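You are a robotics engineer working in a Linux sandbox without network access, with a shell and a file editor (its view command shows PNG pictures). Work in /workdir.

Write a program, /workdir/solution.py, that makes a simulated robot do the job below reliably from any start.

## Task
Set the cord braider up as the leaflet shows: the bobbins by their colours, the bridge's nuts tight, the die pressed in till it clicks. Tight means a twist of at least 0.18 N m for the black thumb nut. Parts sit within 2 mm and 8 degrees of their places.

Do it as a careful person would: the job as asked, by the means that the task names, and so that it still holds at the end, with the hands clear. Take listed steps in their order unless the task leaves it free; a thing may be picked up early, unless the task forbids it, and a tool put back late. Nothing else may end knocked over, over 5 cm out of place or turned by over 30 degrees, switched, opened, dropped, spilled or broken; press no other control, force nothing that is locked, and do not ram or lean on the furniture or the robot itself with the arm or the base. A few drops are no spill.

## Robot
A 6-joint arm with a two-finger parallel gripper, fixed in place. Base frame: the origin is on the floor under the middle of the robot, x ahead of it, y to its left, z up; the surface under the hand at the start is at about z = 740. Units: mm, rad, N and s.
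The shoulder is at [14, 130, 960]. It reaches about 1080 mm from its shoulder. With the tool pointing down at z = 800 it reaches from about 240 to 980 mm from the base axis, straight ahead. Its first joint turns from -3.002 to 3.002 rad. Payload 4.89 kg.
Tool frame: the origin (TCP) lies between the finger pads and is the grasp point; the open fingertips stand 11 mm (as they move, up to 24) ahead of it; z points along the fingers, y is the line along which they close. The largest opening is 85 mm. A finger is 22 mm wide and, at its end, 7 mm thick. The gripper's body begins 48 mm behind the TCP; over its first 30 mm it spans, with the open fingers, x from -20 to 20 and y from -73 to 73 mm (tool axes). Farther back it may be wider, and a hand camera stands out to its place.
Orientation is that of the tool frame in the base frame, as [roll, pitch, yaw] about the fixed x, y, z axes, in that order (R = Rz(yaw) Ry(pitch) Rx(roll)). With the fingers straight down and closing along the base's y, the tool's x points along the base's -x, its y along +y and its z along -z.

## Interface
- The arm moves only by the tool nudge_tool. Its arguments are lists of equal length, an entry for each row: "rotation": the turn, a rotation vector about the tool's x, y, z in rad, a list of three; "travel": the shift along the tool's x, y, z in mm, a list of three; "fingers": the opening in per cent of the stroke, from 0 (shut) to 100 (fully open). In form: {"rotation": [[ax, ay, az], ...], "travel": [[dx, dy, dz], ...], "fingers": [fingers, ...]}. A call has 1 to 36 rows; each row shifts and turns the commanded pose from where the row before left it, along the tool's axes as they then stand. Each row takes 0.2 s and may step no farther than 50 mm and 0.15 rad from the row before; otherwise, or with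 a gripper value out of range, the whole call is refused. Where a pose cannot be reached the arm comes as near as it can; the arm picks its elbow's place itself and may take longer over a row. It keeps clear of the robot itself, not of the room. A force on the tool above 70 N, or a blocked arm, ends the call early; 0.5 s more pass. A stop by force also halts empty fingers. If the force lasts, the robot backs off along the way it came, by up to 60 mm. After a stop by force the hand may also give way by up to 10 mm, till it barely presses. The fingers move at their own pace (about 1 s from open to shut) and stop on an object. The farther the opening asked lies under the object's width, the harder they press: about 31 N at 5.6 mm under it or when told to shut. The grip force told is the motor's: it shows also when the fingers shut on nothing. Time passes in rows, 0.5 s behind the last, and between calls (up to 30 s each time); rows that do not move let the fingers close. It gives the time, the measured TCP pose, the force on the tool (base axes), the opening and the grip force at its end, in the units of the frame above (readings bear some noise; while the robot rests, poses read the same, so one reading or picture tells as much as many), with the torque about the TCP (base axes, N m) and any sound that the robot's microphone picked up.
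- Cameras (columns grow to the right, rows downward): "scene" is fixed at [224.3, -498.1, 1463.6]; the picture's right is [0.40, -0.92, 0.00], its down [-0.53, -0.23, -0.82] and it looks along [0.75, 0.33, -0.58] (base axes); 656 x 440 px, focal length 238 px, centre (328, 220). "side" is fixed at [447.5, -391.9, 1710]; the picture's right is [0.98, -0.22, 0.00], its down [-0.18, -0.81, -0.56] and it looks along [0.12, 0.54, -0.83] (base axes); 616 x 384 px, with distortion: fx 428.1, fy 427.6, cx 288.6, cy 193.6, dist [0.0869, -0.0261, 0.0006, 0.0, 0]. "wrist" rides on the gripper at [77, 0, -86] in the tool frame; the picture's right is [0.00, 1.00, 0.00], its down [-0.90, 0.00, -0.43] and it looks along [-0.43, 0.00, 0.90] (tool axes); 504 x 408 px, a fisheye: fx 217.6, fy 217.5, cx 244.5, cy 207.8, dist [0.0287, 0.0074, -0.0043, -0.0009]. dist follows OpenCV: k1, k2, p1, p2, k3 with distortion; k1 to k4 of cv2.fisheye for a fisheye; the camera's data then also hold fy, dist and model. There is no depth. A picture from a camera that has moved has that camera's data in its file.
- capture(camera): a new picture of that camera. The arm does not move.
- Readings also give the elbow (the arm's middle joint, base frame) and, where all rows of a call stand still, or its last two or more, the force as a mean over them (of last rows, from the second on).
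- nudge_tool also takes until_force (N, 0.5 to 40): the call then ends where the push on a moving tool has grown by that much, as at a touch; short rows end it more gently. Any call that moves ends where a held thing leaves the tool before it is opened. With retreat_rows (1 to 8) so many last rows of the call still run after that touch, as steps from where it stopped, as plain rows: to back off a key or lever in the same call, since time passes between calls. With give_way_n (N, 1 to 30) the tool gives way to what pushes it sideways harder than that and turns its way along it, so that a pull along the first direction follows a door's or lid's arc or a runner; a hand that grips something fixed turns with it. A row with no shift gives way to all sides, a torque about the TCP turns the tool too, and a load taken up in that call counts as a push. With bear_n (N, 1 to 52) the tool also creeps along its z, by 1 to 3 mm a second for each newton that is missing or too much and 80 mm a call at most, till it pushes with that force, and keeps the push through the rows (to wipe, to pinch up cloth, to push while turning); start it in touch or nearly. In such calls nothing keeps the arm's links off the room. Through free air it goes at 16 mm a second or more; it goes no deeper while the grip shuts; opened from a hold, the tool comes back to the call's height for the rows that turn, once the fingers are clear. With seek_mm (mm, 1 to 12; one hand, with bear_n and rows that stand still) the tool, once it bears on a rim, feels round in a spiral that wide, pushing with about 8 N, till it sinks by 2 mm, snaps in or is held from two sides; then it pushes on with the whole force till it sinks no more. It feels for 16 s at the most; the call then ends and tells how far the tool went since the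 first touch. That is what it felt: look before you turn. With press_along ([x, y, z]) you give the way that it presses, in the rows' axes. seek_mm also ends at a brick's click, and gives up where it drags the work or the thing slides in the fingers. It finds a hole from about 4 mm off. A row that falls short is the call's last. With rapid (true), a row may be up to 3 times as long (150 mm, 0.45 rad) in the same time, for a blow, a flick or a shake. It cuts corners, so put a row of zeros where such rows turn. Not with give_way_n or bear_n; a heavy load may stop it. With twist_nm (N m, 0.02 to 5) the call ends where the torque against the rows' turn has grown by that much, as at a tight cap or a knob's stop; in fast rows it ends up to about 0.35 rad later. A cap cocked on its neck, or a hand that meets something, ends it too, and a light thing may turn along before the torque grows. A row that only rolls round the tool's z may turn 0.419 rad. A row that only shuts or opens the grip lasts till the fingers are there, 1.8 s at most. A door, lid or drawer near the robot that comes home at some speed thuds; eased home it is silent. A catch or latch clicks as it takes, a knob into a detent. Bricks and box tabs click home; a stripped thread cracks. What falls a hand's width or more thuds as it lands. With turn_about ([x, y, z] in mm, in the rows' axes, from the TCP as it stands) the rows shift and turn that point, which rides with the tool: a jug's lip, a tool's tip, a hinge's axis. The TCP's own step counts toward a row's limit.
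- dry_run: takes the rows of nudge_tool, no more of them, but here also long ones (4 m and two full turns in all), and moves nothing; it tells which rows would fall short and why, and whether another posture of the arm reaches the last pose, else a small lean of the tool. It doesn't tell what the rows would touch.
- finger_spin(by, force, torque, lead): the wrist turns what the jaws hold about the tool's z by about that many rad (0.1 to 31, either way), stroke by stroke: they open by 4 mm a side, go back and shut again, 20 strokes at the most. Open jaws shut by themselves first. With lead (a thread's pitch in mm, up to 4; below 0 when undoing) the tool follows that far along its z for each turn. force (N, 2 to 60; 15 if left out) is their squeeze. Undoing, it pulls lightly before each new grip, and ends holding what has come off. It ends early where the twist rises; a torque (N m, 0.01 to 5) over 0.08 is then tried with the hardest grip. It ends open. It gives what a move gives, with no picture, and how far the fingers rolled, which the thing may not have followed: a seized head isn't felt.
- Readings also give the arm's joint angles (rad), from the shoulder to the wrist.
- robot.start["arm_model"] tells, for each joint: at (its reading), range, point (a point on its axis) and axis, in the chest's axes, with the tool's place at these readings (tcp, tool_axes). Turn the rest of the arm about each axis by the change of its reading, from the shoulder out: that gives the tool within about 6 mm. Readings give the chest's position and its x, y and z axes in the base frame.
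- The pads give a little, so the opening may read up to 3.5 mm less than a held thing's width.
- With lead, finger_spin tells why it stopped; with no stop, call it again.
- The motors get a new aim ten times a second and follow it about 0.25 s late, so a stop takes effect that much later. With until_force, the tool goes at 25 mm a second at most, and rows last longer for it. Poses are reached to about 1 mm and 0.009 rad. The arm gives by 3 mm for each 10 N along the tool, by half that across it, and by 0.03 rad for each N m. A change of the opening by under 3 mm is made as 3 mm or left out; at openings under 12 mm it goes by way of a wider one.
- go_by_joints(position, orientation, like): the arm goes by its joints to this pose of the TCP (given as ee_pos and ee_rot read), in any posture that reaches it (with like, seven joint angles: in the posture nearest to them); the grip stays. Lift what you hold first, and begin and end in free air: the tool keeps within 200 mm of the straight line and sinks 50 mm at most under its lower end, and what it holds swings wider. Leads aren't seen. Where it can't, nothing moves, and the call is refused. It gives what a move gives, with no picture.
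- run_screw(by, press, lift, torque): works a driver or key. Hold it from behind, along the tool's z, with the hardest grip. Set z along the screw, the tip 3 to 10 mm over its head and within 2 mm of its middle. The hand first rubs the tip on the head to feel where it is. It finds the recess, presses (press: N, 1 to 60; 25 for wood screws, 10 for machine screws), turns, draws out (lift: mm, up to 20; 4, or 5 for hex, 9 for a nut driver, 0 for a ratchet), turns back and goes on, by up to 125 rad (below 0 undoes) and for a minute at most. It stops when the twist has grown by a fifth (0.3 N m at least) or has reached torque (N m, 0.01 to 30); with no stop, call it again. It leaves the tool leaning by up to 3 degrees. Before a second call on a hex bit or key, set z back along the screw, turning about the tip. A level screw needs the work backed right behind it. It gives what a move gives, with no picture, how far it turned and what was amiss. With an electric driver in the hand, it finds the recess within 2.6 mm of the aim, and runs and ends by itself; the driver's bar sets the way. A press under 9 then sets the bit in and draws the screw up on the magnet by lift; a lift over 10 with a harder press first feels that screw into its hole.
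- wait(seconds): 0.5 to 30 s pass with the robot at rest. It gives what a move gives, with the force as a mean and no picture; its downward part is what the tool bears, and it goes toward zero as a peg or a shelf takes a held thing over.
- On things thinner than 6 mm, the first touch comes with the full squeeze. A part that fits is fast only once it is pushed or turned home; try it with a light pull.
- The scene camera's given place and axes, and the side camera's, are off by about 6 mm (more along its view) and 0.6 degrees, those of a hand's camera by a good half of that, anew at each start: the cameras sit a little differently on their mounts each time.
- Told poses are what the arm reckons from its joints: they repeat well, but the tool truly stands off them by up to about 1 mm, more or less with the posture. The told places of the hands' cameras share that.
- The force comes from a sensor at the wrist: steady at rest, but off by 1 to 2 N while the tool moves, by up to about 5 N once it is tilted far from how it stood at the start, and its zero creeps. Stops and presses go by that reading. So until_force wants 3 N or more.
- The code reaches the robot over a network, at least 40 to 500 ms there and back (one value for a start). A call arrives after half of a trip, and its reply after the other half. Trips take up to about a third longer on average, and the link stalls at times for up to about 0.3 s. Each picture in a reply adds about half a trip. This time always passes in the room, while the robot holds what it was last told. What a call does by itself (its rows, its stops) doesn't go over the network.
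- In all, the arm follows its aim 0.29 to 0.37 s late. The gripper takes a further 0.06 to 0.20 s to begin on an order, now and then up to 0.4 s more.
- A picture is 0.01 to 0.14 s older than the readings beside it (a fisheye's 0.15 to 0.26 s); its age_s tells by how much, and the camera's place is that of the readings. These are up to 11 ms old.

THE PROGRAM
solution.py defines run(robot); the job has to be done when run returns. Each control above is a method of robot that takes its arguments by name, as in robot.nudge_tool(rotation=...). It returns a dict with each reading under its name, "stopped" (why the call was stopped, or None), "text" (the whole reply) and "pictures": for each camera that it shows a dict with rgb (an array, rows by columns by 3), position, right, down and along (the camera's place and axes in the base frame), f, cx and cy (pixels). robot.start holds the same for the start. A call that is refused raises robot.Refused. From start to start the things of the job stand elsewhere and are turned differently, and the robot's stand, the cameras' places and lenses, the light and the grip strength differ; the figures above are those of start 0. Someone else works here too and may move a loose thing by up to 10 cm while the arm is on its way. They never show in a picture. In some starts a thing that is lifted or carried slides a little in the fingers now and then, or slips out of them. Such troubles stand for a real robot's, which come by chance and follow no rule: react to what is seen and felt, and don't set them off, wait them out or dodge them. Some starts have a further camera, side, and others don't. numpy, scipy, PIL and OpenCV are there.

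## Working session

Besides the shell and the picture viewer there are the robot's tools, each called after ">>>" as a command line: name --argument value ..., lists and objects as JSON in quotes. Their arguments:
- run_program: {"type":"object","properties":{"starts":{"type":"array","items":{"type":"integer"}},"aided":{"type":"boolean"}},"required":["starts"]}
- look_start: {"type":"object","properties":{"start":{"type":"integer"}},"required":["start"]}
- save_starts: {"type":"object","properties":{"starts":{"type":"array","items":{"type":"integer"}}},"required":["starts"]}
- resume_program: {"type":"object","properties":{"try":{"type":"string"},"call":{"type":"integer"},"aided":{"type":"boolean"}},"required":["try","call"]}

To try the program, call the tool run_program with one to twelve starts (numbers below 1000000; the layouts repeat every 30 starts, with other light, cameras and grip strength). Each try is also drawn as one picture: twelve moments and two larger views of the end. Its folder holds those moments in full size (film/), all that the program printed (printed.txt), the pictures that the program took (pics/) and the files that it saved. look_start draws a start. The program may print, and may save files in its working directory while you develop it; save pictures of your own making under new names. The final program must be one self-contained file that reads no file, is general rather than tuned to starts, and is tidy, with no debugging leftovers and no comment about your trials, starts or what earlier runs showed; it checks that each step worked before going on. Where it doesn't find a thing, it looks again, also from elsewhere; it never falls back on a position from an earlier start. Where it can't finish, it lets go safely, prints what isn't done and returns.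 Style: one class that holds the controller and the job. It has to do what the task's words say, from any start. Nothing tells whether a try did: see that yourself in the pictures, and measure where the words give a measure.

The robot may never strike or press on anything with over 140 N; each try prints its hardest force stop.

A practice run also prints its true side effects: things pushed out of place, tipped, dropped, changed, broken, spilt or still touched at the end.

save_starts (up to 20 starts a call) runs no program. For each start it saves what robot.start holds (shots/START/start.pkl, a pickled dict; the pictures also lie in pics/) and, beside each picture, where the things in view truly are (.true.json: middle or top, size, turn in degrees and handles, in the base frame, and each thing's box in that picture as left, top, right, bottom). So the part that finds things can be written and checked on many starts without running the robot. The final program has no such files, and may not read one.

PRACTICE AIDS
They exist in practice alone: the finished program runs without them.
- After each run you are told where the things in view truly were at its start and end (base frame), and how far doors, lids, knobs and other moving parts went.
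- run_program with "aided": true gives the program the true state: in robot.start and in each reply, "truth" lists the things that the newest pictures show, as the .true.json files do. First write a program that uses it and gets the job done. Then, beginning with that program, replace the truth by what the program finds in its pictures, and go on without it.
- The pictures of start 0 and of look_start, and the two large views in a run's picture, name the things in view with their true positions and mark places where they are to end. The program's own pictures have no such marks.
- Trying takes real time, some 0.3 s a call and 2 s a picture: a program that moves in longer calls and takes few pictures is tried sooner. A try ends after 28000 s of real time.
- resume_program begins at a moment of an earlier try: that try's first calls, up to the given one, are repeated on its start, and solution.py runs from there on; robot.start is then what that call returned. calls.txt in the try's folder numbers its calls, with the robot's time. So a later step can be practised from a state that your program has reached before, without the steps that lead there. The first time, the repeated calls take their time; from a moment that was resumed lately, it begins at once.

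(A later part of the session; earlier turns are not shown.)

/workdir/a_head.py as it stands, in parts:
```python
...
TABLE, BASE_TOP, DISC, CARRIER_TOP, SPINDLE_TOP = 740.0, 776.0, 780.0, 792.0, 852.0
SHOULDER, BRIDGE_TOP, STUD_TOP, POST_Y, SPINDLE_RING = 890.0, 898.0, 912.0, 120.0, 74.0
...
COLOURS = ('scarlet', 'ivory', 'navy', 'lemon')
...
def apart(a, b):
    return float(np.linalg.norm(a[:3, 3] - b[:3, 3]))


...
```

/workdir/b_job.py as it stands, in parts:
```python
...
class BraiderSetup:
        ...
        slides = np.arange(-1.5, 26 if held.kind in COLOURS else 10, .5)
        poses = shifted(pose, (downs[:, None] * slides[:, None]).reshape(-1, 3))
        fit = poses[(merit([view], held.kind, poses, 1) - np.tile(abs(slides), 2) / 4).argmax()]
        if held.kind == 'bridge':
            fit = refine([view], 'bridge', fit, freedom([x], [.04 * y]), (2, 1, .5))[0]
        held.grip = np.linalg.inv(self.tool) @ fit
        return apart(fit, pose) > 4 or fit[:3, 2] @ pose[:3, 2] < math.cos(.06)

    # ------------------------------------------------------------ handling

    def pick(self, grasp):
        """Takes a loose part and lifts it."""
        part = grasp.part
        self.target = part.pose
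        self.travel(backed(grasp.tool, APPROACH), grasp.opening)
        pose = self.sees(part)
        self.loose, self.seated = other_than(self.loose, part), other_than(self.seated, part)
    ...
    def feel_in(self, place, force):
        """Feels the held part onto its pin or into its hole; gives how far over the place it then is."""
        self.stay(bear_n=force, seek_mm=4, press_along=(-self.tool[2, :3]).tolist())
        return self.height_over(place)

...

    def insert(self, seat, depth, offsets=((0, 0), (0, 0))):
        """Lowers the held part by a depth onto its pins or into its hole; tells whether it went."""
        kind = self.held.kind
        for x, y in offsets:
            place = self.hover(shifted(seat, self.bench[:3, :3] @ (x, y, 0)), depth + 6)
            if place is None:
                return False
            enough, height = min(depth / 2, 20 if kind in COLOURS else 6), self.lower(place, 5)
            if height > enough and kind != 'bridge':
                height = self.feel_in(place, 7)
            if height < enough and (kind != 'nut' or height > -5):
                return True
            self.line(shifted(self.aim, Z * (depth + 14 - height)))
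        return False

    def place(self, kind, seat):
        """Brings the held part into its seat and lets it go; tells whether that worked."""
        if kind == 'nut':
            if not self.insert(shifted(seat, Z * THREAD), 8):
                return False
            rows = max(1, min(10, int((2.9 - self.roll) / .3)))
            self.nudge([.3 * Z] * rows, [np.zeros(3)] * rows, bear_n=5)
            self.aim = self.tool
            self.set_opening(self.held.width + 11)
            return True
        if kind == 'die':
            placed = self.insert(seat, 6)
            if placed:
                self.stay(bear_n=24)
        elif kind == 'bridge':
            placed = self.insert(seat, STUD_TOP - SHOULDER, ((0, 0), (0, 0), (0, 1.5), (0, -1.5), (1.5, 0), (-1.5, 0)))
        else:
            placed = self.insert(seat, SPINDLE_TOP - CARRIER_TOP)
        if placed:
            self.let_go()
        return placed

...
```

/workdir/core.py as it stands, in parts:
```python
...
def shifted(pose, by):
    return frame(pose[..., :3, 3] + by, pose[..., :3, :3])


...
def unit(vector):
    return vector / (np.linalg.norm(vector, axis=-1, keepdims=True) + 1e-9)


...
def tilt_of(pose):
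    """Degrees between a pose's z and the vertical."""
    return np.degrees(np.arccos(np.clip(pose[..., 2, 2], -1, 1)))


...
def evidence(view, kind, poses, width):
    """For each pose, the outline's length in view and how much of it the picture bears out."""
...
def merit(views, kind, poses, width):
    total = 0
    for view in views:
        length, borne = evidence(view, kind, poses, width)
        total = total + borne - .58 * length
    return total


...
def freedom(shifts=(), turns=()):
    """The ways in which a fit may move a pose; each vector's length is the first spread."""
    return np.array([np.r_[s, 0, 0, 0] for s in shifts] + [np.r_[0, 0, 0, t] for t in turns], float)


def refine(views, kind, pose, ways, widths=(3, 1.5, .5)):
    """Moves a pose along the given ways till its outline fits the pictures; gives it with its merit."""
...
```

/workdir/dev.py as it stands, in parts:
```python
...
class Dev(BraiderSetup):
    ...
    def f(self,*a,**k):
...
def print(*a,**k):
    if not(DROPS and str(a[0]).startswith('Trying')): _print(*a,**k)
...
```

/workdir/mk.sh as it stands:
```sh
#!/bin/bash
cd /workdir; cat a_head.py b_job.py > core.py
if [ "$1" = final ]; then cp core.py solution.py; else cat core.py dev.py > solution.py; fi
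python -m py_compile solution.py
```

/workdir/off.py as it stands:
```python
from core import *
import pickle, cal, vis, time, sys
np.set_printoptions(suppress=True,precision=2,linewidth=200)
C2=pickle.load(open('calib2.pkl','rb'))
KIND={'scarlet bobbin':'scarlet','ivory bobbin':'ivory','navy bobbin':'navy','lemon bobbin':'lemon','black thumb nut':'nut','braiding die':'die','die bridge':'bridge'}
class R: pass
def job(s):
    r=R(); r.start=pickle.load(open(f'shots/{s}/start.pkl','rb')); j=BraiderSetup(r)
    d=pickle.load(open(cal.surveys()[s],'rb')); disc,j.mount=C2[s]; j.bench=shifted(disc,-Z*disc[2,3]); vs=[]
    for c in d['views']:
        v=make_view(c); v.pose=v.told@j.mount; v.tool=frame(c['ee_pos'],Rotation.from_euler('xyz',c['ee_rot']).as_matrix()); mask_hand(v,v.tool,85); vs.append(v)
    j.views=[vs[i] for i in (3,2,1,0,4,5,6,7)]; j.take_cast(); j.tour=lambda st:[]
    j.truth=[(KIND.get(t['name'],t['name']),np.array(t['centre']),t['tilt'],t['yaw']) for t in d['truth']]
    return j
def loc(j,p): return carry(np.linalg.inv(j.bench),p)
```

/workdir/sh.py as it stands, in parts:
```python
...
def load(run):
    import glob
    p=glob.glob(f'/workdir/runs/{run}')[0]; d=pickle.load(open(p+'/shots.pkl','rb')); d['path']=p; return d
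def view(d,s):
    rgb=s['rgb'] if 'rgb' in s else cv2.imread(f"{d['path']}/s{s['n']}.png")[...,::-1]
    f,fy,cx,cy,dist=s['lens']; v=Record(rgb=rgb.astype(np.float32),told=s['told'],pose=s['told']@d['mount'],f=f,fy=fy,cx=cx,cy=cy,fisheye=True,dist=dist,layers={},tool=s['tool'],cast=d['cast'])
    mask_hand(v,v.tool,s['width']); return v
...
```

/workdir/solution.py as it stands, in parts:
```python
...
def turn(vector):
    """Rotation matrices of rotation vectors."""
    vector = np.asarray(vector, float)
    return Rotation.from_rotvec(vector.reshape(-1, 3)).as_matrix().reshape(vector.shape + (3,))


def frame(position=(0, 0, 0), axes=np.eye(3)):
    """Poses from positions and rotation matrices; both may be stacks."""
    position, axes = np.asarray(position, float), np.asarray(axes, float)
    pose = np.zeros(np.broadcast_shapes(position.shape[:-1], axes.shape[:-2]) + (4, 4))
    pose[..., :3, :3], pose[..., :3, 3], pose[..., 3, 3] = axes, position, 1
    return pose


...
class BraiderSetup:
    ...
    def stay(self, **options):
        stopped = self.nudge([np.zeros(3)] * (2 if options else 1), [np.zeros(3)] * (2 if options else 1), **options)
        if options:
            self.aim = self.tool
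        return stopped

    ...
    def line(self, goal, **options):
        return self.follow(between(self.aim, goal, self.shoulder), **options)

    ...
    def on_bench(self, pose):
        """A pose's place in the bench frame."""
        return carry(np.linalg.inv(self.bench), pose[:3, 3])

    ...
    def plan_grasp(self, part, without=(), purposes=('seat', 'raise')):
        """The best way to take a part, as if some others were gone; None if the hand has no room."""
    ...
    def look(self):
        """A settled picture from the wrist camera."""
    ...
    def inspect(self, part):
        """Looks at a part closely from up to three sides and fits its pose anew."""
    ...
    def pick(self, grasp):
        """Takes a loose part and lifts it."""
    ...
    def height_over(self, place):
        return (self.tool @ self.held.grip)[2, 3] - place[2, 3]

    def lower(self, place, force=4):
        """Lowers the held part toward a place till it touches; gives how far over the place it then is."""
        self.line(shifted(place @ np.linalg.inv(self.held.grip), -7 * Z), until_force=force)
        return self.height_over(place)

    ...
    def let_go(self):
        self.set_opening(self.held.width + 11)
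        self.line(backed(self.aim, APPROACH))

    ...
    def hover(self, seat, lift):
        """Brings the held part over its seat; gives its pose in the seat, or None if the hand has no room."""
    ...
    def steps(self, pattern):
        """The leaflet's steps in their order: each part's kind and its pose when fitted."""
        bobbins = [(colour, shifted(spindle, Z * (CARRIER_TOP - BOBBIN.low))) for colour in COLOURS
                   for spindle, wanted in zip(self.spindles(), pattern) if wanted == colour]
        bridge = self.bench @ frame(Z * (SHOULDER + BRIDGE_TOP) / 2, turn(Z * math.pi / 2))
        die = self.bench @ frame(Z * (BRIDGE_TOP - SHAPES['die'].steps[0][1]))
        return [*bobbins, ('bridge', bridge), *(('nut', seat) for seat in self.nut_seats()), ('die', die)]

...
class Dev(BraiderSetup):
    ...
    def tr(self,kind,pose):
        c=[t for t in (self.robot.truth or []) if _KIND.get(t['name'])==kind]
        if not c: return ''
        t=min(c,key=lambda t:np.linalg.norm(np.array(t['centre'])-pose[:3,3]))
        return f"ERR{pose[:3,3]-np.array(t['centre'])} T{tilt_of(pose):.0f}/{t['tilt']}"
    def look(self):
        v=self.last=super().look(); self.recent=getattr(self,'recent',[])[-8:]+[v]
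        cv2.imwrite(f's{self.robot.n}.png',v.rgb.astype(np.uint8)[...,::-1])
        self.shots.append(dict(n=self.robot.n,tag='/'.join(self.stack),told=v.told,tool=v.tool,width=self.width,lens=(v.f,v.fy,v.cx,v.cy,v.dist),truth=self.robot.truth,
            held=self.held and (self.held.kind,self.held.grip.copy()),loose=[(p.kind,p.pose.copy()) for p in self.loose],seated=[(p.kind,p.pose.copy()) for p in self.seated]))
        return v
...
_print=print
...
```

```bash
cd /workdir && ./mk.sh && cat > t33.py <<'E'
from t11 import *
import core,time
cases=pickle.load(open('v/bridge_cases.pkl','rb'))
last=None; E=[]
for run,d,s,t in cases:
    if t['tilt']==90: continue
    v=view(d,s); g=s['held'][1]; first=False
    if last is None or last[0]!=run or s['n']-last[1]>20: g0=g; first=True
    last=(run,s['n']); pose=s['tool']@g0; x,y=s['tool'][:3,:2].T
    al=unit(s['tool'][:3,0]*(1,1,0)); tt=np.degrees((np.diff(t['foot_top_z'])[0]-8)/264)
    def err(f):
        e=f[:3,3]-t['centre']; ti=tilt_of(f); ti=min(ti,180-ti); return '(%5.1f %5.1f %4.1f)'%(e@al,e[2],ti)
    f1,m1=refine([v],'bridge',pose,freedom([pose[:3,0]]),(2,1,.5))
    downs=unit(np.array([-Z+y[2]*y])); slides=np.arange(-1.5,10,.5)
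    poses=shifted(pose,(downs[:,None]*slides[:,None]).reshape(-1,3))
    fit=poses[(merit([v],'bridge',poses,1)-abs(slides)/4).argmax()]
    f2,m2=refine([v],'bridge',fit,freedom([x],[.04*y]),(2,1,.5))
    m0=merit([v],'bridge',pose[None],.5)[0]; L=evidence(v,'bridge',pose[None],.5)[0][0]
    print(run,s['n'],'F' if first else ' ','p%3.0f'%np.degrees(np.arcsin(g0[2,0])),'tt %.1f'%tt,'L %.0f'%L,'prior',err(pose),'%.0f'%m0,'| along',err(f1),'%.0f'%m1,'| full',err(f2),'%.0f'%m2, 'gain %.0f'%(m2-m1))
E
OMP_NUM_THREADS=1 python t33.py
```

```text
020_start0 226 F p 18 tt 0.2 L 305 prior ( -0.3   0.0  0.1) 78 | along ( -1.1   0.0  0.1) 84 | full ( -0.5  -2.0  0.3) 94 gain 10
020_start16 255 F p  8 tt 0.4 L 293 prior (  1.6   0.0  0.1) 42 | along (  2.5   0.0  0.1) 36 | full (  1.2  -4.0  0.4) 86 gain 50
020_start16 258   p  8 tt 0.2 L 293 prior (  2.1  -0.2  0.6) 27 | along (  3.0  -0.2  0.6) 26 | full (  1.4  -4.8  0.1) 68 gain 42
020_start23 194 F p 18 tt 0.0 L 309 prior (  0.5   0.2  0.1) -1 | along ( -0.2   0.2  0.1) 1 | full (  0.2  -2.9  0.5) 17 gain 16
020_start28 398 F p-18 tt 0.2 L 310 prior (  1.1   0.7  0.3) 50 | along (  0.9   0.7  0.3) 51 | full (  0.4  -2.5  0.7) 78 gain 27
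020_start4 186 F p 25 tt 0.2 L 305 prior ( -0.3   0.0  0.2) 84 | along ( -1.3  -0.0  0.2) 93 | full ( -0.4  -4.0  0.4) 128 gain 35
020_start4 189   p 25 tt 0.4 L 305 prior ( -0.5  -0.0  0.4) 89 | along ( -1.4  -0.0  0.4) 96 | full ( -0.6  -3.6  0.2) 122 gain 26
020_start4 196   p 25 tt 0.7 L 305 prior ( -0.2  -0.4  0.5) 87 | along ( -1.2  -0.3  0.5) 91 | full ( -0.2  -3.8  0.4) 125 gain 34
020_start4 203   p 25 tt 3.7 L 305 prior ( -0.3  -0.2  0.4) 34 | along ( -0.1  -0.2  0.4) 34 | full ( -1.6 -10.3  0.6) 96 gain 61
020_start4 206   p 25 tt 4.6 L 305 prior ( -0.4  -0.0  1.1) 39 | along ( -0.6  -0.0  1.1) 40 | full ( -1.7  -9.6  0.5) 116 gain 77
022_start12 270 F p 15 tt 0.2 L 295 prior ( -0.4  -0.3  0.1) 33 | along (  0.6  -0.3  0.1) 46 | full (  1.3  -1.8  0.4) 56 gain 10
022_start22 209 F p-10 tt 0.2 L 291 prior ( -2.1  -0.7  0.1) 58 | along ( -1.0  -0.7  0.1) 77 | full ( -1.0  -2.5  0.8) 80 gain 3
022_start24 184 F p 15 tt 0.2 L 310 prior ( -0.9  -0.3  0.2) 66 | along ( -1.0  -0.3  0.2) 66 | full (  0.7  -2.9  0.2) 95 gain 29
022_start27 230 F p 15 tt 0.0 L 311 prior (  0.3   0.6  0.0) 79 | along (  1.0   0.6  0.0) 84 | full (  1.4  -2.1  0.0) 111 gain 27
022_start27 237   p 15 tt 2.6 L 311 prior (  0.0   0.2  0.0) 28 | along ( -1.0   0.2  0.0) 33 | full (  0.2  -5.2  0.1) 85 gain 52
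022_start4 184 F p 25 tt 0.4 L 305 prior ( -1.3   0.4  0.3) 74 | along ( -2.1   0.4  0.3) 77 | full ( -1.1  -2.0  0.3) 95 gain 18
022_start4 191   p 25 tt 0.2 L 305 prior ( -1.5   0.3  0.4) 84 | along ( -1.9   0.3  0.4) 83 | full ( -1.3  -2.6  0.6) 109 gain 26
022_start8 185 F p  2 tt 0.2 L 250 prior (  1.6  -0.4  0.1) 66 | along ( -0.5  -0.4  0.1) 71 | full ( -0.5  -4.5  2.0) 81 gain 10
022_start8 188   p  2 tt 2.0 L 247 prior (  0.9  -0.2  1.9) 37 | along ( -1.1  -0.2  1.9) 48 | full ( -1.5  -1.3  0.9) 50 gain 2
022_start8 194   p  2 tt 0.0 L 248 prior (  0.9  -0.0  2.9) 29 | along ( -0.4   0.0  2.9) 34 | full (  0.6   1.5  1.4) 74 gain 40
026_start32 256 F p-15 tt 0.2 L 310 prior (  0.3   3.6  0.3) -13 | along ( -1.0   3.6  0.3) 3 | full (  0.7  -1.3  0.3) 9 gain 6
026_start32 259   p-15 tt 0.2 L 310 prior (  0.4   4.4  0.3) -20 | along ( -0.2   4.4  0.3) -14 | full (  0.7  -0.5  0.2) -8 gain 5
026_start35 257 F p  8 tt 0.2 L 293 prior (  0.5   0.5  0.3) 61 | along ( -1.3   0.5  0.3) 66 | full (  0.3  -3.1  0.5) 103 gain 37
026_start39 235 F p 15 tt 0.2 L 311 prior (  0.9  -0.2  0.2) 61 | along (  0.9  -0.2  0.2) 61 | full (  0.8  -3.2  0.4) 105 gain 44
026_start45 198 F p -8 tt 0.2 L 267 prior (  0.3   0.6  0.2) 28 | along (  0.8   0.6  0.2) 25 | full ( -0.2  -2.5  0.7) 40 gain 15
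026_start46 222 F p  8 tt 0.2 L 292 prior (  0.0   0.5  0.1) 46 | along (  1.9   0.5  0.1) 47 | full (  0.1  -3.5  0.1) 102 gain 55
026_start49 341 F p-15 tt 0.4 L 310 prior (  0.4   0.0  0.2) 69 | along (  0.6   0.1  0.2) 69 | full (  1.0  -1.8  0.2) 85 gain 16
026_start53 197 F p 18 tt 0.2 L 309 prior (  0.5  -0.0  0.2) 50 | along (  0.2  -0.0  0.2) 52 | full ( -0.4  -3.8  0.7) 83 gain 31
026_start58 220 F p-15 tt 0.2 L 296 prior (  0.2   0.1  0.1) 91 | along (  0.5   0.1  0.1) 92 | full (  0.0  -1.9  0.1) 127 gain 35
028_start31 274 F p-12 tt 0.9 L 314 prior (  1.4  -0.7  0.4) 71 | along (  2.8  -0.7  0.4) 90 | full (  3.1  -0.3  0.2) 89 gain -1
028_start31 280   p-12 tt 0.0 L 313 prior (  1.7  -1.1  0.4) 89 | along (  1.7  -1.1  0.4) 89 | full (  2.7  -2.4  0.2) 110 gain 22
028_start31 286   p-12 tt 0.4 L 314 prior (  1.2  -0.7  0.3) 92 | along (  1.7  -0.7  0.3) 95 | full (  2.5  -1.9  0.7) 114 gain 19
028_start36 193 F p  8 tt 0.4 L 275 prior (  1.6   0.3  0.5) 83 | along (  3.1   0.3  0.5) 81 | full (  1.7  -3.7  1.2) 114 gain 33
028_start37 344 F p-15 tt 0.2 L 311 prior ( -0.4  -1.0  0.1) 105 | along ( -0.3  -1.0  0.1) 105 | full ( -0.2  -1.9  0.1) 113 gain 7
028_start41 440 F p -8 tt 0.0 L 274 prior (  1.3  -0.0  0.3) 80 | along (  2.4  -0.0  0.3) 74 | full (  1.2  -2.5  0.5) 101 gain 26
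031_start33 90 F p -0 tt 0.9 L 279 prior (  0.4  -1.8  0.3) 11 | along ( -1.1  -1.8  0.3) 21 | full ( -2.1  -4.8  2.2) 24 gain 4
031_start33 97   p -0 tt 0.2 L 276 prior (  0.1  -2.3  2.5) -19 | along (  0.7  -2.3  2.5) -18 | full ( -0.7  -0.8  0.2) 4 gain 22
031_start33 100   p -0 tt 4.1 L 278 prior (  0.1  -1.5  6.5) -15 | along ( -0.6  -1.4  6.5) -11 | full (  0.2   0.0  3.9) 12 gain 24
031_start33 107   p -0 tt 0.9 L 276 prior ( -0.5  -2.3  7.5) -61 | along (  1.1  -2.5  7.5) -51 | full (  2.7  -1.2  2.5) 1 gain 52
031_start33 110   p -0 tt 3.7 L 281 prior ( -0.4  -2.2 11.9) -56 | along ( -1.4  -2.0 11.9) -53 | full ( -1.8  -0.4  2.0) -1 gain 52
031_start33 117   p -0 tt 0.4 L 281 prior ( -0.7  -1.9 13.0) -98 | along ( -1.6  -1.7 13.0) -99 | full (  2.9  -1.2  5.2) -17 gain 82
031_start33 120   p -0 tt 3.5 L 277 prior ( -0.5  -1.5 16.7) -101 | along ( -1.1  -1.3 16.7) -98 | full (  3.2  -1.1  2.4) -20 gain 79
032_start30 376 F p -8 tt 0.2 L 266 prior (  1.2   0.5  0.4) 30 | along (  2.8   0.5  0.4) 32 | full (  0.7  -5.6  1.2) 64 gain 32
032_start30 379   p -8 tt 1.3 L 266 prior (  1.9  -0.4  1.1) 34 | along (  3.9  -0.4  1.1) 38 | full (  1.9  -5.4  0.4) 76 gain 38
032_start48 424 F p 12 tt 0.2 L 311 prior (  0.8  -0.1  0.1) -91 | along ( -0.0  -0.1  0.1) -79 | full (  0.4  -0.7  0.4) -76 gain 3
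033_start47 115 F p -0 tt 0.0 L 273 prior (  0.2   0.1  0.1) 70 | along ( -0.2   0.1  0.1) 71 | full ( -0.6  -4.4  2.1) 89 gain 18
033_start47 118   p -0 tt 2.2 L 273 prior (  0.1  -0.6  2.2) 65 | along ( -0.4  -0.6  2.2) 67 | full ( -0.1  -2.6  1.4) 74 gain 7
040_start47 30 F p -0 tt 0.4 L 270 prior ( -0.2   0.5  0.4) -20 | along (  3.1   0.5  0.4) -29 | full ( -1.0   1.0  0.3) 1 gain 30
040_start47 37   p -0 tt 0.0 L 270 prior ( -0.8   0.3  0.8) -9 | along (  3.9   0.2  0.8) -19 | full (  3.0   0.7  4.9) -20 gain -1
040_start47 40   p -0 tt 4.3 L 271 prior ( -0.9   0.1  3.7) -43 | along (  2.0   0.3  3.7) -53 | full (  0.9   0.7  0.9) -39 gain 14
040_start47 43   p -0 tt 5.4 L 270 prior ( -0.3   0.7  6.1) -28 | along (  2.3   0.4  6.1) -23 | full ( -0.2  -1.9  4.6) -22 gain 1
040_start47 49   p -0 tt 0.2 L 270 prior ( -0.4   0.0  5.7) -38 | along (  1.1  -0.1  5.7) -36 | full (  4.6   1.0  2.8) 4 gain 40
040_start47 52   p -0 tt 8.0 L 268 prior ( -0.2   0.5 13.7) -34 | along (  1.1   0.1 13.7) -33 | full ( -1.6   1.8  6.3) -18 gain 15
040_start47 59   p -0 tt 0.4 L 268 prior ( -0.4   0.1 12.3) -75 | along (  0.1   0.0 12.3) -74 | full (  6.2  -0.3  4.8) -20 gain 53
040_start47 62   p -0 tt 8.2 L 269 prior ( -0.4   0.5 20.9) -75 | along ( -1.7   1.0 20.9) -70 | full (  3.0   0.2  3.5) -17 gain 54
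040_start47 69   p -0 tt 0.0 L 270 prior ( -0.3   0.8 21.8) -113 | along ( -0.7   1.0 21.8) -111 | full (  6.9  -1.6  5.3) -11 gain 100
040_start47 72   p -0 tt 5.6 L 272 prior ( -0.5   0.6 27.2) -106 | along ( -0.0   0.4 27.2) -104 | full (  2.1  -0.7  0.1) -35 gain 69
040_start47 79   p -0 tt 0.4 L 272 prior ( -0.7   1.0 28.8) -124 | along ( -1.8   1.6 28.8) -124 | full (  7.3  -2.5  2.9) -37 gain 88
040_start47 82   p -0 tt 1.1 L 267 prior ( -1.2   1.4 28.1) -121 | along (  1.7  -0.1 28.1) -116 | full (  3.5   0.4  4.2) -40 gain 76
040_start47 88   p -0 tt 0.4 L 272 prior ( -1.0   1.0 27.6) -128 | along (  2.2  -0.6 27.6) -117 | full ( -1.4  -1.3  4.9) -26 gain 91
040_start47 122 F p -0 tt 0.7 L 269 prior (  0.7  -0.2  0.5) -44 | along (  3.0  -0.2  0.5) -52 | full ( -2.4  -2.2  4.4) -8 gain 44
040_start47 125   p -0 tt 4.6 L 264 prior (  1.3   0.1  4.1) 12 | along (  1.4   0.1  4.1) 12 | full (  0.3  -1.3  3.0) 16 gain 4
040_start47 128   p -0 tt 4.8 L 266 prior (  1.3  -0.1  4.6) -24 | along (  0.4  -0.1  4.6) -25 | full (  0.5  -1.1  5.0) -24 gain 2
040_start47 135   p -0 tt 0.4 L 265 prior (  0.8  -0.3  4.9) -38 | along (  2.5  -0.5  4.9) -36 | full (  2.0   1.1  1.0) -28 gain 8
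040_start47 138   p -0 tt 6.3 L 264 prior (  1.2   0.3 10.8) -37 | along ( -1.0   0.7 10.8) -31 | full (  0.8   1.8  6.5) -20 gain 11
040_start47 144   p -0 tt 0.2 L 267 prior (  0.3   0.1 12.1) -78 | along ( -1.8   0.5 12.1) -61 | full (  3.4   0.9  5.0) -25 gain 36
040_start47 150   p -0 tt 0.2 L 265 prior (  0.4  -0.8 10.8) -77 | along ( -2.0  -0.4 10.8) -55 | full (  3.2   0.1  4.7) -19 gain 36
040_start47 153   p -0 tt 9.3 L 266 prior (  0.7  -0.3 20.3) -77 | along ( -0.8   0.3 20.3) -70 | full (  2.9   0.4  4.8) -16 gain 54
040_start47 160   p -0 tt 0.2 L 265 prior (  0.6  -0.9 20.8) -110 | along ( -1.2  -0.2 20.8) -110 | full (  6.3  -1.6  5.9) -11 gain 99
040_start47 163   p -0 tt 7.6 L 268 prior (  0.8  -0.7 28.5) -105 | along ( -1.2   0.4 28.5) -101 | full (  6.4  -2.3  1.7) -28 gain 73
040_start47 169   p -0 tt 0.2 L 267 prior (  0.4   0.1 28.2) -126 | along (  1.8  -0.6 28.2) -120 | full ( -0.1  -0.1  4.3) -13 gain 107
040_start47 174   p -0 tt 0.2 L 268 prior (  0.0  -0.0 27.8) -127 | along (  1.2  -0.7 27.8) -121 | full (  0.1  -0.6  3.7) -29 gain 92
040_start47 208 F p -0 tt 0.4 L 270 prior ( -0.3   0.4  0.3) -29 | along (  3.6   0.4  0.3) -36 | full (  3.0   0.9  4.4) -31 gain 5
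040_start47 211   p -0 tt 4.6 L 272 prior ( -0.5   0.1  4.5) -56 | along (  2.8   0.3  4.5) -61 | full (  1.4  -0.3  1.8) -47 gain 14
```

```bash
cd /workdir && python - <<'E'
import pickle
c=pickle.load(open('v/bridge_cases.pkl','rb'))
print(c[0][3]); print([ (t['name'],t['centre'],t['yaw']) for t in c[0][2]['truth']])
E
cat lg.sh; for r in 020_start4 022_start27 022_start8 028_start31 022_start4; do echo == $r; awk '/>> fit \(bridge/{f=1} />> fit \(nut/{f=0} f' runs/$r/log.txt | grep -E 'lower|check_grip|until_force.: 5' | cut -c1-200; done
```

```text
{'name': 'die bridge', 'centre': [718.0, 125.0, 930.0], 'size': [264.0, 24.0, 8.0], 'yaw': -90.0, 'tilt': 0, 'foot_top_z': [926.0, 935.0]}
[('scarlet bobbin', [747.0, 56.0, 820.0], 64.0), ('ivory bobbin', [786.0, 96.0, 820.0], -153.0), ('navy bobbin', [689.0, 57.0, 820.0], -49.0), ('lemon bobbin', [747.0, 193.0, 820.0], 39.0), ('ivory bobbin', [690.0, 193.0, 820.0], -166.0), ('scarlet bobbin', [649.0, 153.0, 820.0], -89.0), ('lemon bobbin', [650.0, 97.0, 820.0], 36.0), ('navy bobbin', [786.0, 153.0, 820.0], 94.0), ('die bridge', [718.0, 125.0, 930.0], -90.0), ('black thumb nut', [462.0, -137.0, 747.0], 93.0), ('black thumb nut', [713.0, -188.0, 747.0], 122.0), ('braiding die', [737.0, -117.0, 759.0], -86.0), ('braider leaflet', [978.0, 104.0, 873.0], -89.0), ('bridge board', [719.0, -85.0, 749.0], -93.0), ('bobbin board', [716.0, 365.0, 751.0], -90.0), ('pinion spindle', [713.0, -255.0, 775.0], -90.0)]
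#!/bin/bash
# short digest of a run's logs
for f in /workdir/runs/$1*/log.txt; do echo "== $f $(tail -1 $f | cut -d' ' -f1,2)"; grep -E 'RAISED|INJECT|REFUSED|Error|limit|blocked|>> (set_down|make_way)|review|feel_in' $f | grep -v -E '^\S+ \S+ +(fit) RAISED' | cut -c1-${2:-150}; done
== 020_start4
[186 475s]    check_grip -> True ERR[-0.3   0.27 -4.04] T0/0  cpu0
[189 478s]    check_grip -> False ERR[-0.39  0.27 -4.03] T0/1  cpu0
[192 483s]      . nudge_ 1 0.0 {'until_force': 5} pos [377.9 565.9 928.9] F [ 1.1  0.  -2.6] Tz -0.12 w 24.0 q6 -1.325 stopped in row 1: the force on the tool changed by as much as was asked; the comm
[192 483s]   lower -> 16.71   cpu0
[196 487s]    check_grip -> False ERR[-0.3  -0.01 -4.33] T0/1  cpu0
[199 492s]      . nudge_ 1 0.0 {'until_force': 5} pos [378.9 566.2 923.5] F [ 2.2 -2.1 -3. ] Tz -0.23 w 24.0 q6 -1.326 stopped in row 1: the force on the tool changed by as much as was asked; the comm
[199 492s]   lower -> 11.26   cpu0
[203 496s]    check_grip -> True ERR[ -1.71   0.77 -10.87] T1/4  cpu0
[206 500s]    check_grip -> False ERR[ -1.41   1.19 -10.56] T0/5  cpu0
[208 504s]      . nudge_ 1 0.0 {'until_force': 5} pos [378.1 565.6 915.3] F [ 3.2 -3.1 -1.3] Tz -0.13 w 24.0 q6 -1.335   
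[208 504s]   lower -> -3.53   cpu0
== 022_start27
[230 397s]    check_grip -> False ERR[ 1.43 -0.61 -2.07] T0/0  cpu0
[233 401s]      . nudge_ 1 0.0 {'until_force': 5} pos [310.  635.8 930.4] F [-0.4 -0.3 -1.4] Tz 0.0 w 24.0 q6 -1.25 stopped in row 1: the force on the tool changed by as much as was asked; the command
[233 401s]   lower -> 17.83   cpu0
[237 404s]    check_grip -> False ERR[-0.11 -0.2  -6.28] T1/3  cpu0
[240 408s]      . nudge_ 1 0.0 {'until_force': 5} pos [310.5 634.8 910. ] F [-0.7  0.5  0.5] Tz 0.03 w 24.0 q6 -1.257   
[240 408s]   lower -> -6.42   cpu0
== 022_start8
[185 345s]    check_grip -> True ERR[ 0.03  0.5  -4.49] T2/0  cpu0
[188 348s]    check_grip -> False ERR[ 0.31  2.07 -3.76] T1/2  cpu0
[190 352s]      . nudge_ 1 0.0 {'until_force': 5} pos [766.9 172.2 931.9] F [0.9 0.3 1.1] Tz 0.05 w 24.1 q6 -1.522 stopped in row 1: the force on the tool changed by as much as was asked; the commande
[190 352s]   lower -> 18.08   cpu0
[194 355s]    check_grip -> False ERR[-0.53  0.62 -3.53] T3/0  cpu0
[197 360s]      . nudge_ 1 0.0 {'until_force': 5} pos [767.4 172.7 910.1] F [0.7 0.3 0.7] Tz 0.05 w 24.1 q6 -1.532 stopped in row 1: the force on the tool changed by as much as was asked; the commande
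[197 360s]   lower -> -3.67   cpu0
== 028_start31
[274 459s]    check_grip -> False ERR[-2.46  1.98 -0.32] T0/1  cpu0
[276 462s]      . nudge_ 1 0.0 {'until_force': 5} pos [421.7 592.9 929.5] F [-2.   2.5 -2.2] Tz -0.12 w 24.0 g 30.7 q6 1.536 stopped in row 1: the force on the tool changed by as much as was asked; th
[276 462s]   lower -> 19.56   cpu0
[280 465s]    check_grip -> False ERR[-1.64  1.92 -3.43] T1/0  cpu0
[282 467s]      . nudge_ 1 0.0 {'until_force': 5} pos [421.8 592.7 929.9] F [-0.4  1.6 -0.6] Tz -0.04 w 24.0 g 30.9 q6 1.534 stopped in row 1: the force on the tool changed by as much as was asked; th
[282 467s]   lower -> 17.26   cpu0
[286 470s]    check_grip -> False ERR[-1.49  1.34 -2.99] T0/0  cpu0
[288 474s]      . nudge_ 1 0.0 {'until_force': 5} pos [420.8 594.4 909.4] F [ 0.1 -0.4  0.1] Tz -0.01 w 24.0 g 30.5 q6 1.539 stopped in row 1: the force on the tool changed by as much as was asked; th
[288 474s]   lower -> -3.27   cpu0
== 022_start4
[184 318s]    check_grip -> False ERR[-1.78 -0.2  -1.99] T0/0  cpu0
[187 322s]      . nudge_ 1 0.0 {'until_force': 5} pos [377.1 567.2 929.3] F [ 0.9  0.1 -2.4] Tz -0.16 w 24.0 q6 -1.326 stopped in row 1: the force on the tool changed by as much as was asked; the comm
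[187 322s]   lower -> 18.56   cpu0
[191 325s]    check_grip -> False ERR[-1.71 -0.02 -2.52] T0/0  cpu0
[193 329s]      . nudge_ 1 0.0 {'until_force': 5} pos [377.9 566.8 908.3] F [ 0.9 -0.1 -0.1] Tz -0.14 w 24.0 q6 -1.326 stopped in row 1: the force on the tool changed by as much as was asked; the comm
[193 329s]   lower -> -2.85   cpu0
```

```bash
cd /workdir; grep -l -E "feel_in" runs/*/log.txt | head -50 | while read f; do awk -v f=$f '/>> fit \(bridge/{p=1} />> fit \(nut/{p=0} p&&/seek_mm/{print f, substr($0,1,420)}' $f; done | head -20
```

```text
(no output)
```

```bash
cd /workdir && cat > exp_bridge.py <<'E'

class Exp(Dev):
    def check_grip(self):
        if self.held.kind=='bridge': return False
        return super().check_grip()
    def work_through(self,steps):
        if len(steps)==8: return
        seat=steps[8][1]; rng=np.random.default_rng(int(self.bench[0,3]*10))
        part=[p for p in self.loose if p.kind=='bridge'][0]
        if not part.checked: self.inspect(part)
        self.pick(self.plan_grasp(part))
        for i in range(14):
            r=[0,1.5,2.5,3.2][0 if i==0 else 1+i%3]; a=rng.uniform(0,6.28); yaw=0 if i==0 else rng.choice([0,0,.006,-.006,.012,-.012])
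            s=shifted(seat@frame(axes=turn(Z*yaw)),self.bench[:3,:3]@(r*math.cos(a),r*math.sin(a),0))
            place=self.hover(s,28)
            h=self.lower(place,5); h2=None; t0=self.robot.t
            if h>6:
                self.stay(bear_n=7,seek_mm=4,press_along=(-self.tool[2,:3]).tolist()); h2=self.height_over(place)
            off=self.on_bench(self.tool@self.held.grip)
            self.line(shifted(self.aim,Z*(36-self.height_over(place))),until_force=30)
            self.look(); t=[t for t in self.robot.truth if t['name']=='die bridge'][0]
            _print(f'r{r} a{math.degrees(a):.0f} yaw{yaw*120:.1f}mm h {h:.1f} feel {h2 and round(h2,1)} {self.robot.t-t0:.0f}s at',off[:2].round(1),'dz',np.diff(t['foot_top_z']),self.tr('bridge',self.tool@self.held.grip))
        place=self.hover(seat,28); self.lower(place,5); self.let_go()
Dev=Exp
E
./mk.sh && cat exp_bridge.py >> solution.py && python -m py_compile solution.py
```

```text
(no output)
```

>>> run_program --starts '[4,8,27]' --aided true

```text
start 4: the program ran to its end; ended at 272 s after 147 calls; force stops 0; side effects: none; picture: runs/041_start4/film.png
truly, at the start (base frame, mm): scarlet bobbin middle [216.0, 691.0, 776.0], turned -127.0 degrees; ivory bobbin middle [90.0, 586.0, 768.0], turned -61.0 degrees; navy bobbin middle [229.0, 808.0, 776.0], turned 136.0 degrees; lemon bobbin middle [237.0, 627.0, 768.0], turned -119.0 degrees; ivory bobbin middle [300.0, 787.0, 776.0], turned 97.0 degrees; scarlet bobbin middle [181.0, 780.0, 776.0], turned -41.0 degrees; lemon bobbin middle [169.0, 713.0, 776.0], turned 45.0 degrees; navy bobbin middle [179.0, 521.0, 768.0], turned 171.0 degrees; die bridge middle [510.0, 435.0, 762.0], turned 46.0 degrees; black thumb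 nut middle [480.0, 324.0, 755.0], turned -44.0 degrees; black thumb nut middle [569.0, 328.0, 747.0], turned 58.0 degrees; braiding die middle [699.0, 430.0, 749.0], turned -109.0 degrees; pinion spindle middle [649.0, 288.0, 775.0], turned -45.0 degrees; brass bush middle [571.0, 211.0, 754.0], turned -45.0 degrees; pinion spindle middle [688.0, 250.0, 775.0], turned -45.0 degrees; brass bush middle [610.0, 172.0, 754.0], turned -45.0 degrees
truly, at the end (base frame, mm): scarlet bobbin middle [216.0, 691.0, 776.0], turned -127.0 degrees; ivory bobbin middle [90.0, 586.0, 768.0], turned -61.0 degrees; navy bobbin middle [229.0, 808.0, 776.0], turned 136.0 degrees; lemon bobbin middle [237.0, 627.0, 768.0], turned -119.0 degrees; ivory bobbin middle [300.0, 787.0, 776.0], turned 97.0 degrees; scarlet bobbin middle [181.0, 780.0, 776.0], turned -41.0 degrees; lemon bobbin middle [169.0, 713.0, 776.0], turned 45.0 degrees; navy bobbin middle [179.0, 521.0, 768.0], turned 171.0 degrees; die bridge middle [382.0, 564.0, 916.0], turned 135.0 degrees; black thumb nut middle [480.0, 324.0, 755.0], turned -44.0 degrees; black thumb nut middle [569.0, 328.0, 747.0], turned 58.0 degrees; braiding die middle [699.0, 430.0, 749.0], turned -109.0 degrees
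r0 a250 yaw0.0mm h -0.4 feel None 3s at [-0.4 -0.8] dz [9.] ERR[-0.49 -0.59  0.12] T0/0
r2.5 a63 yaw-1.4mm h 21.8 feel -0.3 9s at [ 0.  -0.8] dz [9.] ERR[-1.17  0.07 -0.1 ] T1/0
r3.2 a46 yaw1.4mm h 21.5 feel 11.2 11s at [ 3. -1.] dz [32.] ERR[-1.09 -0.17  0.22] T2/5
r1.5 a245 yaw0.7mm h -0.9 feel None 3s at [-0.6 -1.6] dz [8.] ERR[-0.5  -0.34 -0.9 ] T0/0
r2.5 a124 yaw0.7mm h 21.2 feel -0.8 9s at [-0.3 -0.6] dz [8.] ERR[-0.24 -0.19 -0.57] T0/0
r3.2 a102 yaw0.0mm h 21.1 feel -0.7 11s at [-0.  -0.9] dz [8.] ERR[-0.76  0.04 -1.03] T1/0
r1.5 a286 yaw0.7mm h -1.1 feel None 3s at [ 0.2 -1.7] dz [9.] ERR[-0.46 -0.46 -1.58] T0/0
r2.5 a161 yaw0.0mm h 21.0 feel -1.1 9s at [-0.2 -0.8] dz [8.] ERR[-0.42 -0.03 -0.95] T0/0
r3.2 a66 yaw-0.7mm h 21.0 feel 10.1 9s at [ 0.8 -1.2] dz [30.] ERR[-0.32 -0.62 -0.44] T1/5
r1.5 a307 yaw0.7mm h 9.2 feel -3.1 23s at [-0.4 -2.8] dz [25.] ERR[ 0.15 -1.43 -3.64] T1/4
r2.5 a157 yaw-0.7mm h 18.4 feel -3.3 10s at [-0.  -1.9] dz [8.] ERR[-0.33 -1.45 -3.43] T2/0
r3.2 a274 yaw1.4mm h 6.9 feel -0.6 10s at [-0.2 -3.7] dz [9.] ERR[ 0.74 -0.86 -0.31] T1/0
r1.5 a308 yaw0.0mm h 10.9 feel -0.9 7s at [-0.1 -2.9] dz [9.] ERR[ 0.35 -1.68 -1.36] T2/0
r2.5 a315 yaw0.7mm h 20.6 feel -0.8 9s at [ 0.4 -2.9] dz [9.] ERR[ 0.51 -1.25 -1.45] T0/0
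The braider is set up.
calls 147 time 272.2

start 8: the program ran to its end; ended at 72 s after 38 calls; force stops 0; side effects: none; picture: runs/041_start8/film.png
truly, at the start (base frame, mm): scarlet bobbin middle [733.0, 383.0, 776.0], turned -90.0 degrees; ivory bobbin middle [566.0, 433.0, 768.0], turned -27.0 degrees; navy bobbin middle [1006.0, 479.0, 768.0], turned 96.0 degrees; lemon bobbin middle [806.0, 326.0, 768.0], turned -94.0 degrees; ivory bobbin middle [883.0, 327.0, 768.0], turned -144.0 degrees; scarlet bobbin middle [813.0, 433.0, 776.0], turned 120.0 degrees; lemon bobbin middle [833.0, 506.0, 768.0], turned -12.0 degrees; navy bobbin middle [616.0, 247.0, 768.0], turned -64.0 degrees; die bridge middle [747.0, -26.0, 762.0], turned 5.0 degrees; black thumb nut middle [606.0, -118.0, 750.0], turned 38.0 degrees; black thumb nut middle [736.0, -98.0, 755.0], turned 170.0 degrees; braiding die middle [841.0, -110.0, 749.0], turned -177.0 degrees
truly, at the end (base frame, mm): scarlet bobbin middle [733.0, 383.0, 776.0], turned -90.0 degrees; ivory bobbin middle [566.0, 433.0, 768.0], turned -27.0 degrees; navy bobbin middle [1006.0, 479.0, 768.0], turned 96.0 degrees; lemon bobbin middle [806.0, 326.0, 768.0], turned -94.0 degrees; ivory bobbin middle [883.0, 327.0, 768.0], turned -144.0 degrees; scarlet bobbin middle [813.0, 433.0, 776.0], turned 120.0 degrees; lemon bobbin middle [833.0, 506.0, 768.0], turned -12.0 degrees; navy bobbin middle [616.0, 247.0, 768.0], turned -64.0 degrees; die bridge middle [748.0, -34.0, 762.0], turned 5.0 degrees; black thumb nut middle [606.0, -118.0, 750.0], turned 38.0 degrees; black thumb nut middle [736.0, -99.0, 755.0], turned 170.0 degrees; braiding die middle [841.0, -110.0, 749.0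], turned -177.0 degrees
Stopped: the bridge part is not in the fingers. Not fitted: scarlet, scarlet, ivory, ivory, navy, navy, lemon, lemon, bridge, nut, nut, die.
calls 38 time 71.6

start 27: the program ran to its end; ended at 263 s after 147 calls; force stops 0; side effects: none; picture: runs/041_start27/film.png
truly, at the start (base frame, mm): scarlet bobbin middle [141.0, 754.0, 776.0], turned -45.0 degrees; ivory bobbin middle [-2.0, 782.0, 755.0], turned 74.0 degrees; navy bobbin middle [245.0, 939.0, 755.0], turned -37.0 degrees; lemon bobbin middle [199.0, 779.0, 776.0], turned -86.0 degrees; ivory bobbin middle [351.0, 776.0, 768.0], turned -29.0 degrees; scarlet bobbin middle [142.0, 865.0, 776.0], turned -22.0 degrees; lemon bobbin middle [52.0, 820.0, 768.0], turned -156.0 degrees; navy bobbin middle [48.0, 636.0, 768.0], turned 49.0 degrees; die bridge middle [450.0, 495.0, 762.0], turned 45.0 degrees; black thumb nut middle [258.0, 279.0, 747.0], turned -50.0 degrees; black thumb nut middle [521.0, 398.0, 747.0], turned -142.0 degrees; braiding die middle [558.0, 428.0, 749.0], turned -65.0 degrees; bridge board middle [469.0, 476.0, 749.0], turned -45.0 degrees; pinion spindle middle [578.0, 359.0, 775.0], turned -45.0 degrees; brass bush middle [501.0, 281.0, 754.0], turned -45.0 degrees
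truly, at the end (base frame, mm): scarlet bobbin middle [141.0, 754.0, 776.0], turned -45.0 degrees; ivory bobbin middle [-2.0, 782.0, 755.0], turned 74.0 degrees; navy bobbin middle [245.0, 939.0, 755.0], turned -37.0 degrees; lemon bobbin middle [199.0, 779.0, 776.0], turned -86.0 degrees; ivory bobbin middle [351.0, 776.0, 768.0], turned -29.0 degrees; scarlet bobbin middle [142.0, 865.0, 776.0], turned -22.0 degrees; lemon bobbin middle [52.0, 820.0, 768.0], turned -156.0 degrees; navy bobbin middle [48.0, 636.0, 768.0], turned 49.0 degrees; die bridge middle [313.0, 631.0, 894.0], turned 135.0 degrees; black thumb nut middle [258.0, 279.0, 747.0], turned -50.0 degrees; black thumb nut middle [521.0, 398.0, 747.0], turned -142.0 degrees; braiding die middle [558.0, 428.0, 749.0], turned -65.0 degrees
r0 a3 yaw0.0mm h -0.2 feel None 3s at [0.3 0.5] dz [8.] ERR[-0.14 -0.04 -0.19] T0/0
r2.5 a329 yaw-0.7mm h 21.8 feel -0.1 10s at [-0.5 -0.2] dz [8.] ERR[-0.07 -0.02 -0.18] T0/0
r3.2 a274 yaw0.0mm h 21.9 feel -0.1 9s at [-1.2  0.4] dz [8.] ERR[-0.   -0.18 -0.5 ] T2/0
r1.5 a1 yaw0.0mm h 20.4 feel -0.3 8s at [-0.4  0.4] dz [8.] ERR[ 0.42  0.56 -0.24] T1/0
r2.5 a157 yaw-1.4mm h 10.6 feel -0.5 10s at [0.2 0.8] dz [8.] ERR[ 0.35  0.65 -0.39] T0/0
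r3.2 a32 yaw1.4mm h 20.7 feel -0.5 12s at [-0.2  1.2] dz [8.] ERR[-0.04  0.2  -0.7 ] T3/0
r1.5 a73 yaw0.0mm h -0.9 feel None 3s at [0.  1.2] dz [8.] ERR[-0.5   0.13 -0.78] T0/0
r2.5 a4 yaw1.4mm h 11.0 feel -0.7 9s at [0.  1.4] dz [8.] ERR[ 0.27  0.32 -1.12] T4/0
r3.2 a139 yaw0.0mm h 20.5 feel -1.1 8s at [-0.5  1.4] dz [8.] ERR[-0.12 -0.07 -1.32] T0/0
r1.5 a193 yaw0.7mm h 19.5 feel -3.4 24s at [-0.6  1.4] dz [10.] ERR[ 0.07  0.89 -3.46] T1/0
r2.5 a104 yaw1.4mm h -3.5 feel None 3s at [-1.   1.8] dz [9.] ERR[-0.5   1.   -3.79] T0/0
r3.2 a134 yaw1.4mm h 17.0 feel -3.5 8s at [-0.8  1.4] dz [8.] ERR[-0.34  0.42 -3.47] T2/0
r1.5 a226 yaw0.7mm h 18.3 feel -3.7 8s at [-0.3  0.8] dz [8.] ERR[-0.16  0.65 -3.66] T2/0
r2.5 a60 yaw1.4mm h 16.9 feel -3.4 11s at [-0.3  1.9] dz [8.] ERR[-0.25  0.46 -3.15] T4/0
The braider is set up.
calls 147 time 262.6
```

```bash
cd /workdir && cp b_job.py v/b_job_6.py && python - <<'E'
s=open('b_job.py').read()
old=s[s.index('    def check_grip(self):'):s.index('    # ------------------------------------------------------------ handling')]
new='''    def check_grip(self):
        """Measures how far a held turned part has slid in the fingers; tells whether that is much."""
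        if self.held.kind == 'bridge':
            return False
        view, held = self.look(), self.held
        pose, across = self.tool @ held.grip, self.tool[:3, 1]
        downs = unit(np.array([-Z + across[2] * across, self.tool[:3, :3] @ held.down]))
        slides = np.arange(-1.5, 26 if held.kind in COLOURS else 10, .5)
        poses = shifted(pose, (downs[:, None] * slides[:, None]).reshape(-1, 3))
        fit = poses[(merit([view], held.kind, poses, 1) - np.tile(abs(slides), 2) / 4).argmax()]
        held.grip = np.linalg.inv(self.tool) @ fit
        return apart(fit, pose) > 4

'''
s=s.replace(old,new)
old=s[s.index('    def insert(self'):s.index('    def place(self')]
new='''    def insert(self, seat, depth):
        """Lowers the held part by a depth onto its pins or into its hole; tells whether it went."""
        kind = self.held.kind
        enough = min(depth / 2, 20 if kind in COLOURS else 7)
        for _ in range(2):
            place = self.hover(seat, depth + 6)
            if place is None:
                return False
            height = self.lower(place, 5)
            for _ in range(2 if kind == 'bridge' else 1):
                height = self.feel_in(place, 7) if height > enough else height
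            if height < enough and (kind != 'nut' or height > -5):
                return True
            self.line(shifted(self.aim, Z * (depth + 14 - height)))
        return False

'''
s=s.replace(old,new)
s=s.replace('''        elif kind == 'bridge':
            placed = self.insert(seat, STUD_TOP - SHOULDER, ((0, 0), (0, 0), (0, 1.5), (0, -1.5), (1.5, 0), (-1.5, 0)))
        else:
            placed = self.insert(seat, SPINDLE_TOP - CARRIER_TOP)
''','''        else:
            placed = self.insert(seat, STUD_TOP - SHOULDER if kind == 'bridge' else SPINDLE_TOP - CARRIER_TOP)
''')
open('b_job.py','w').write(s)
E
grep -n "leans so that" -A3 a_head.py; ./mk.sh
```

```text
772:    The best seating grip is at the middle and leans so that the camera sees one end. A turning grip
773-    leans far out over an end. A bridge on edge is taken by its faces and set down aslant, to fall flat.
774-    """
775-    width, rolls, depths = 24, (0, 180), (7.5, 6, 4.5, 3, 2, 0)
```

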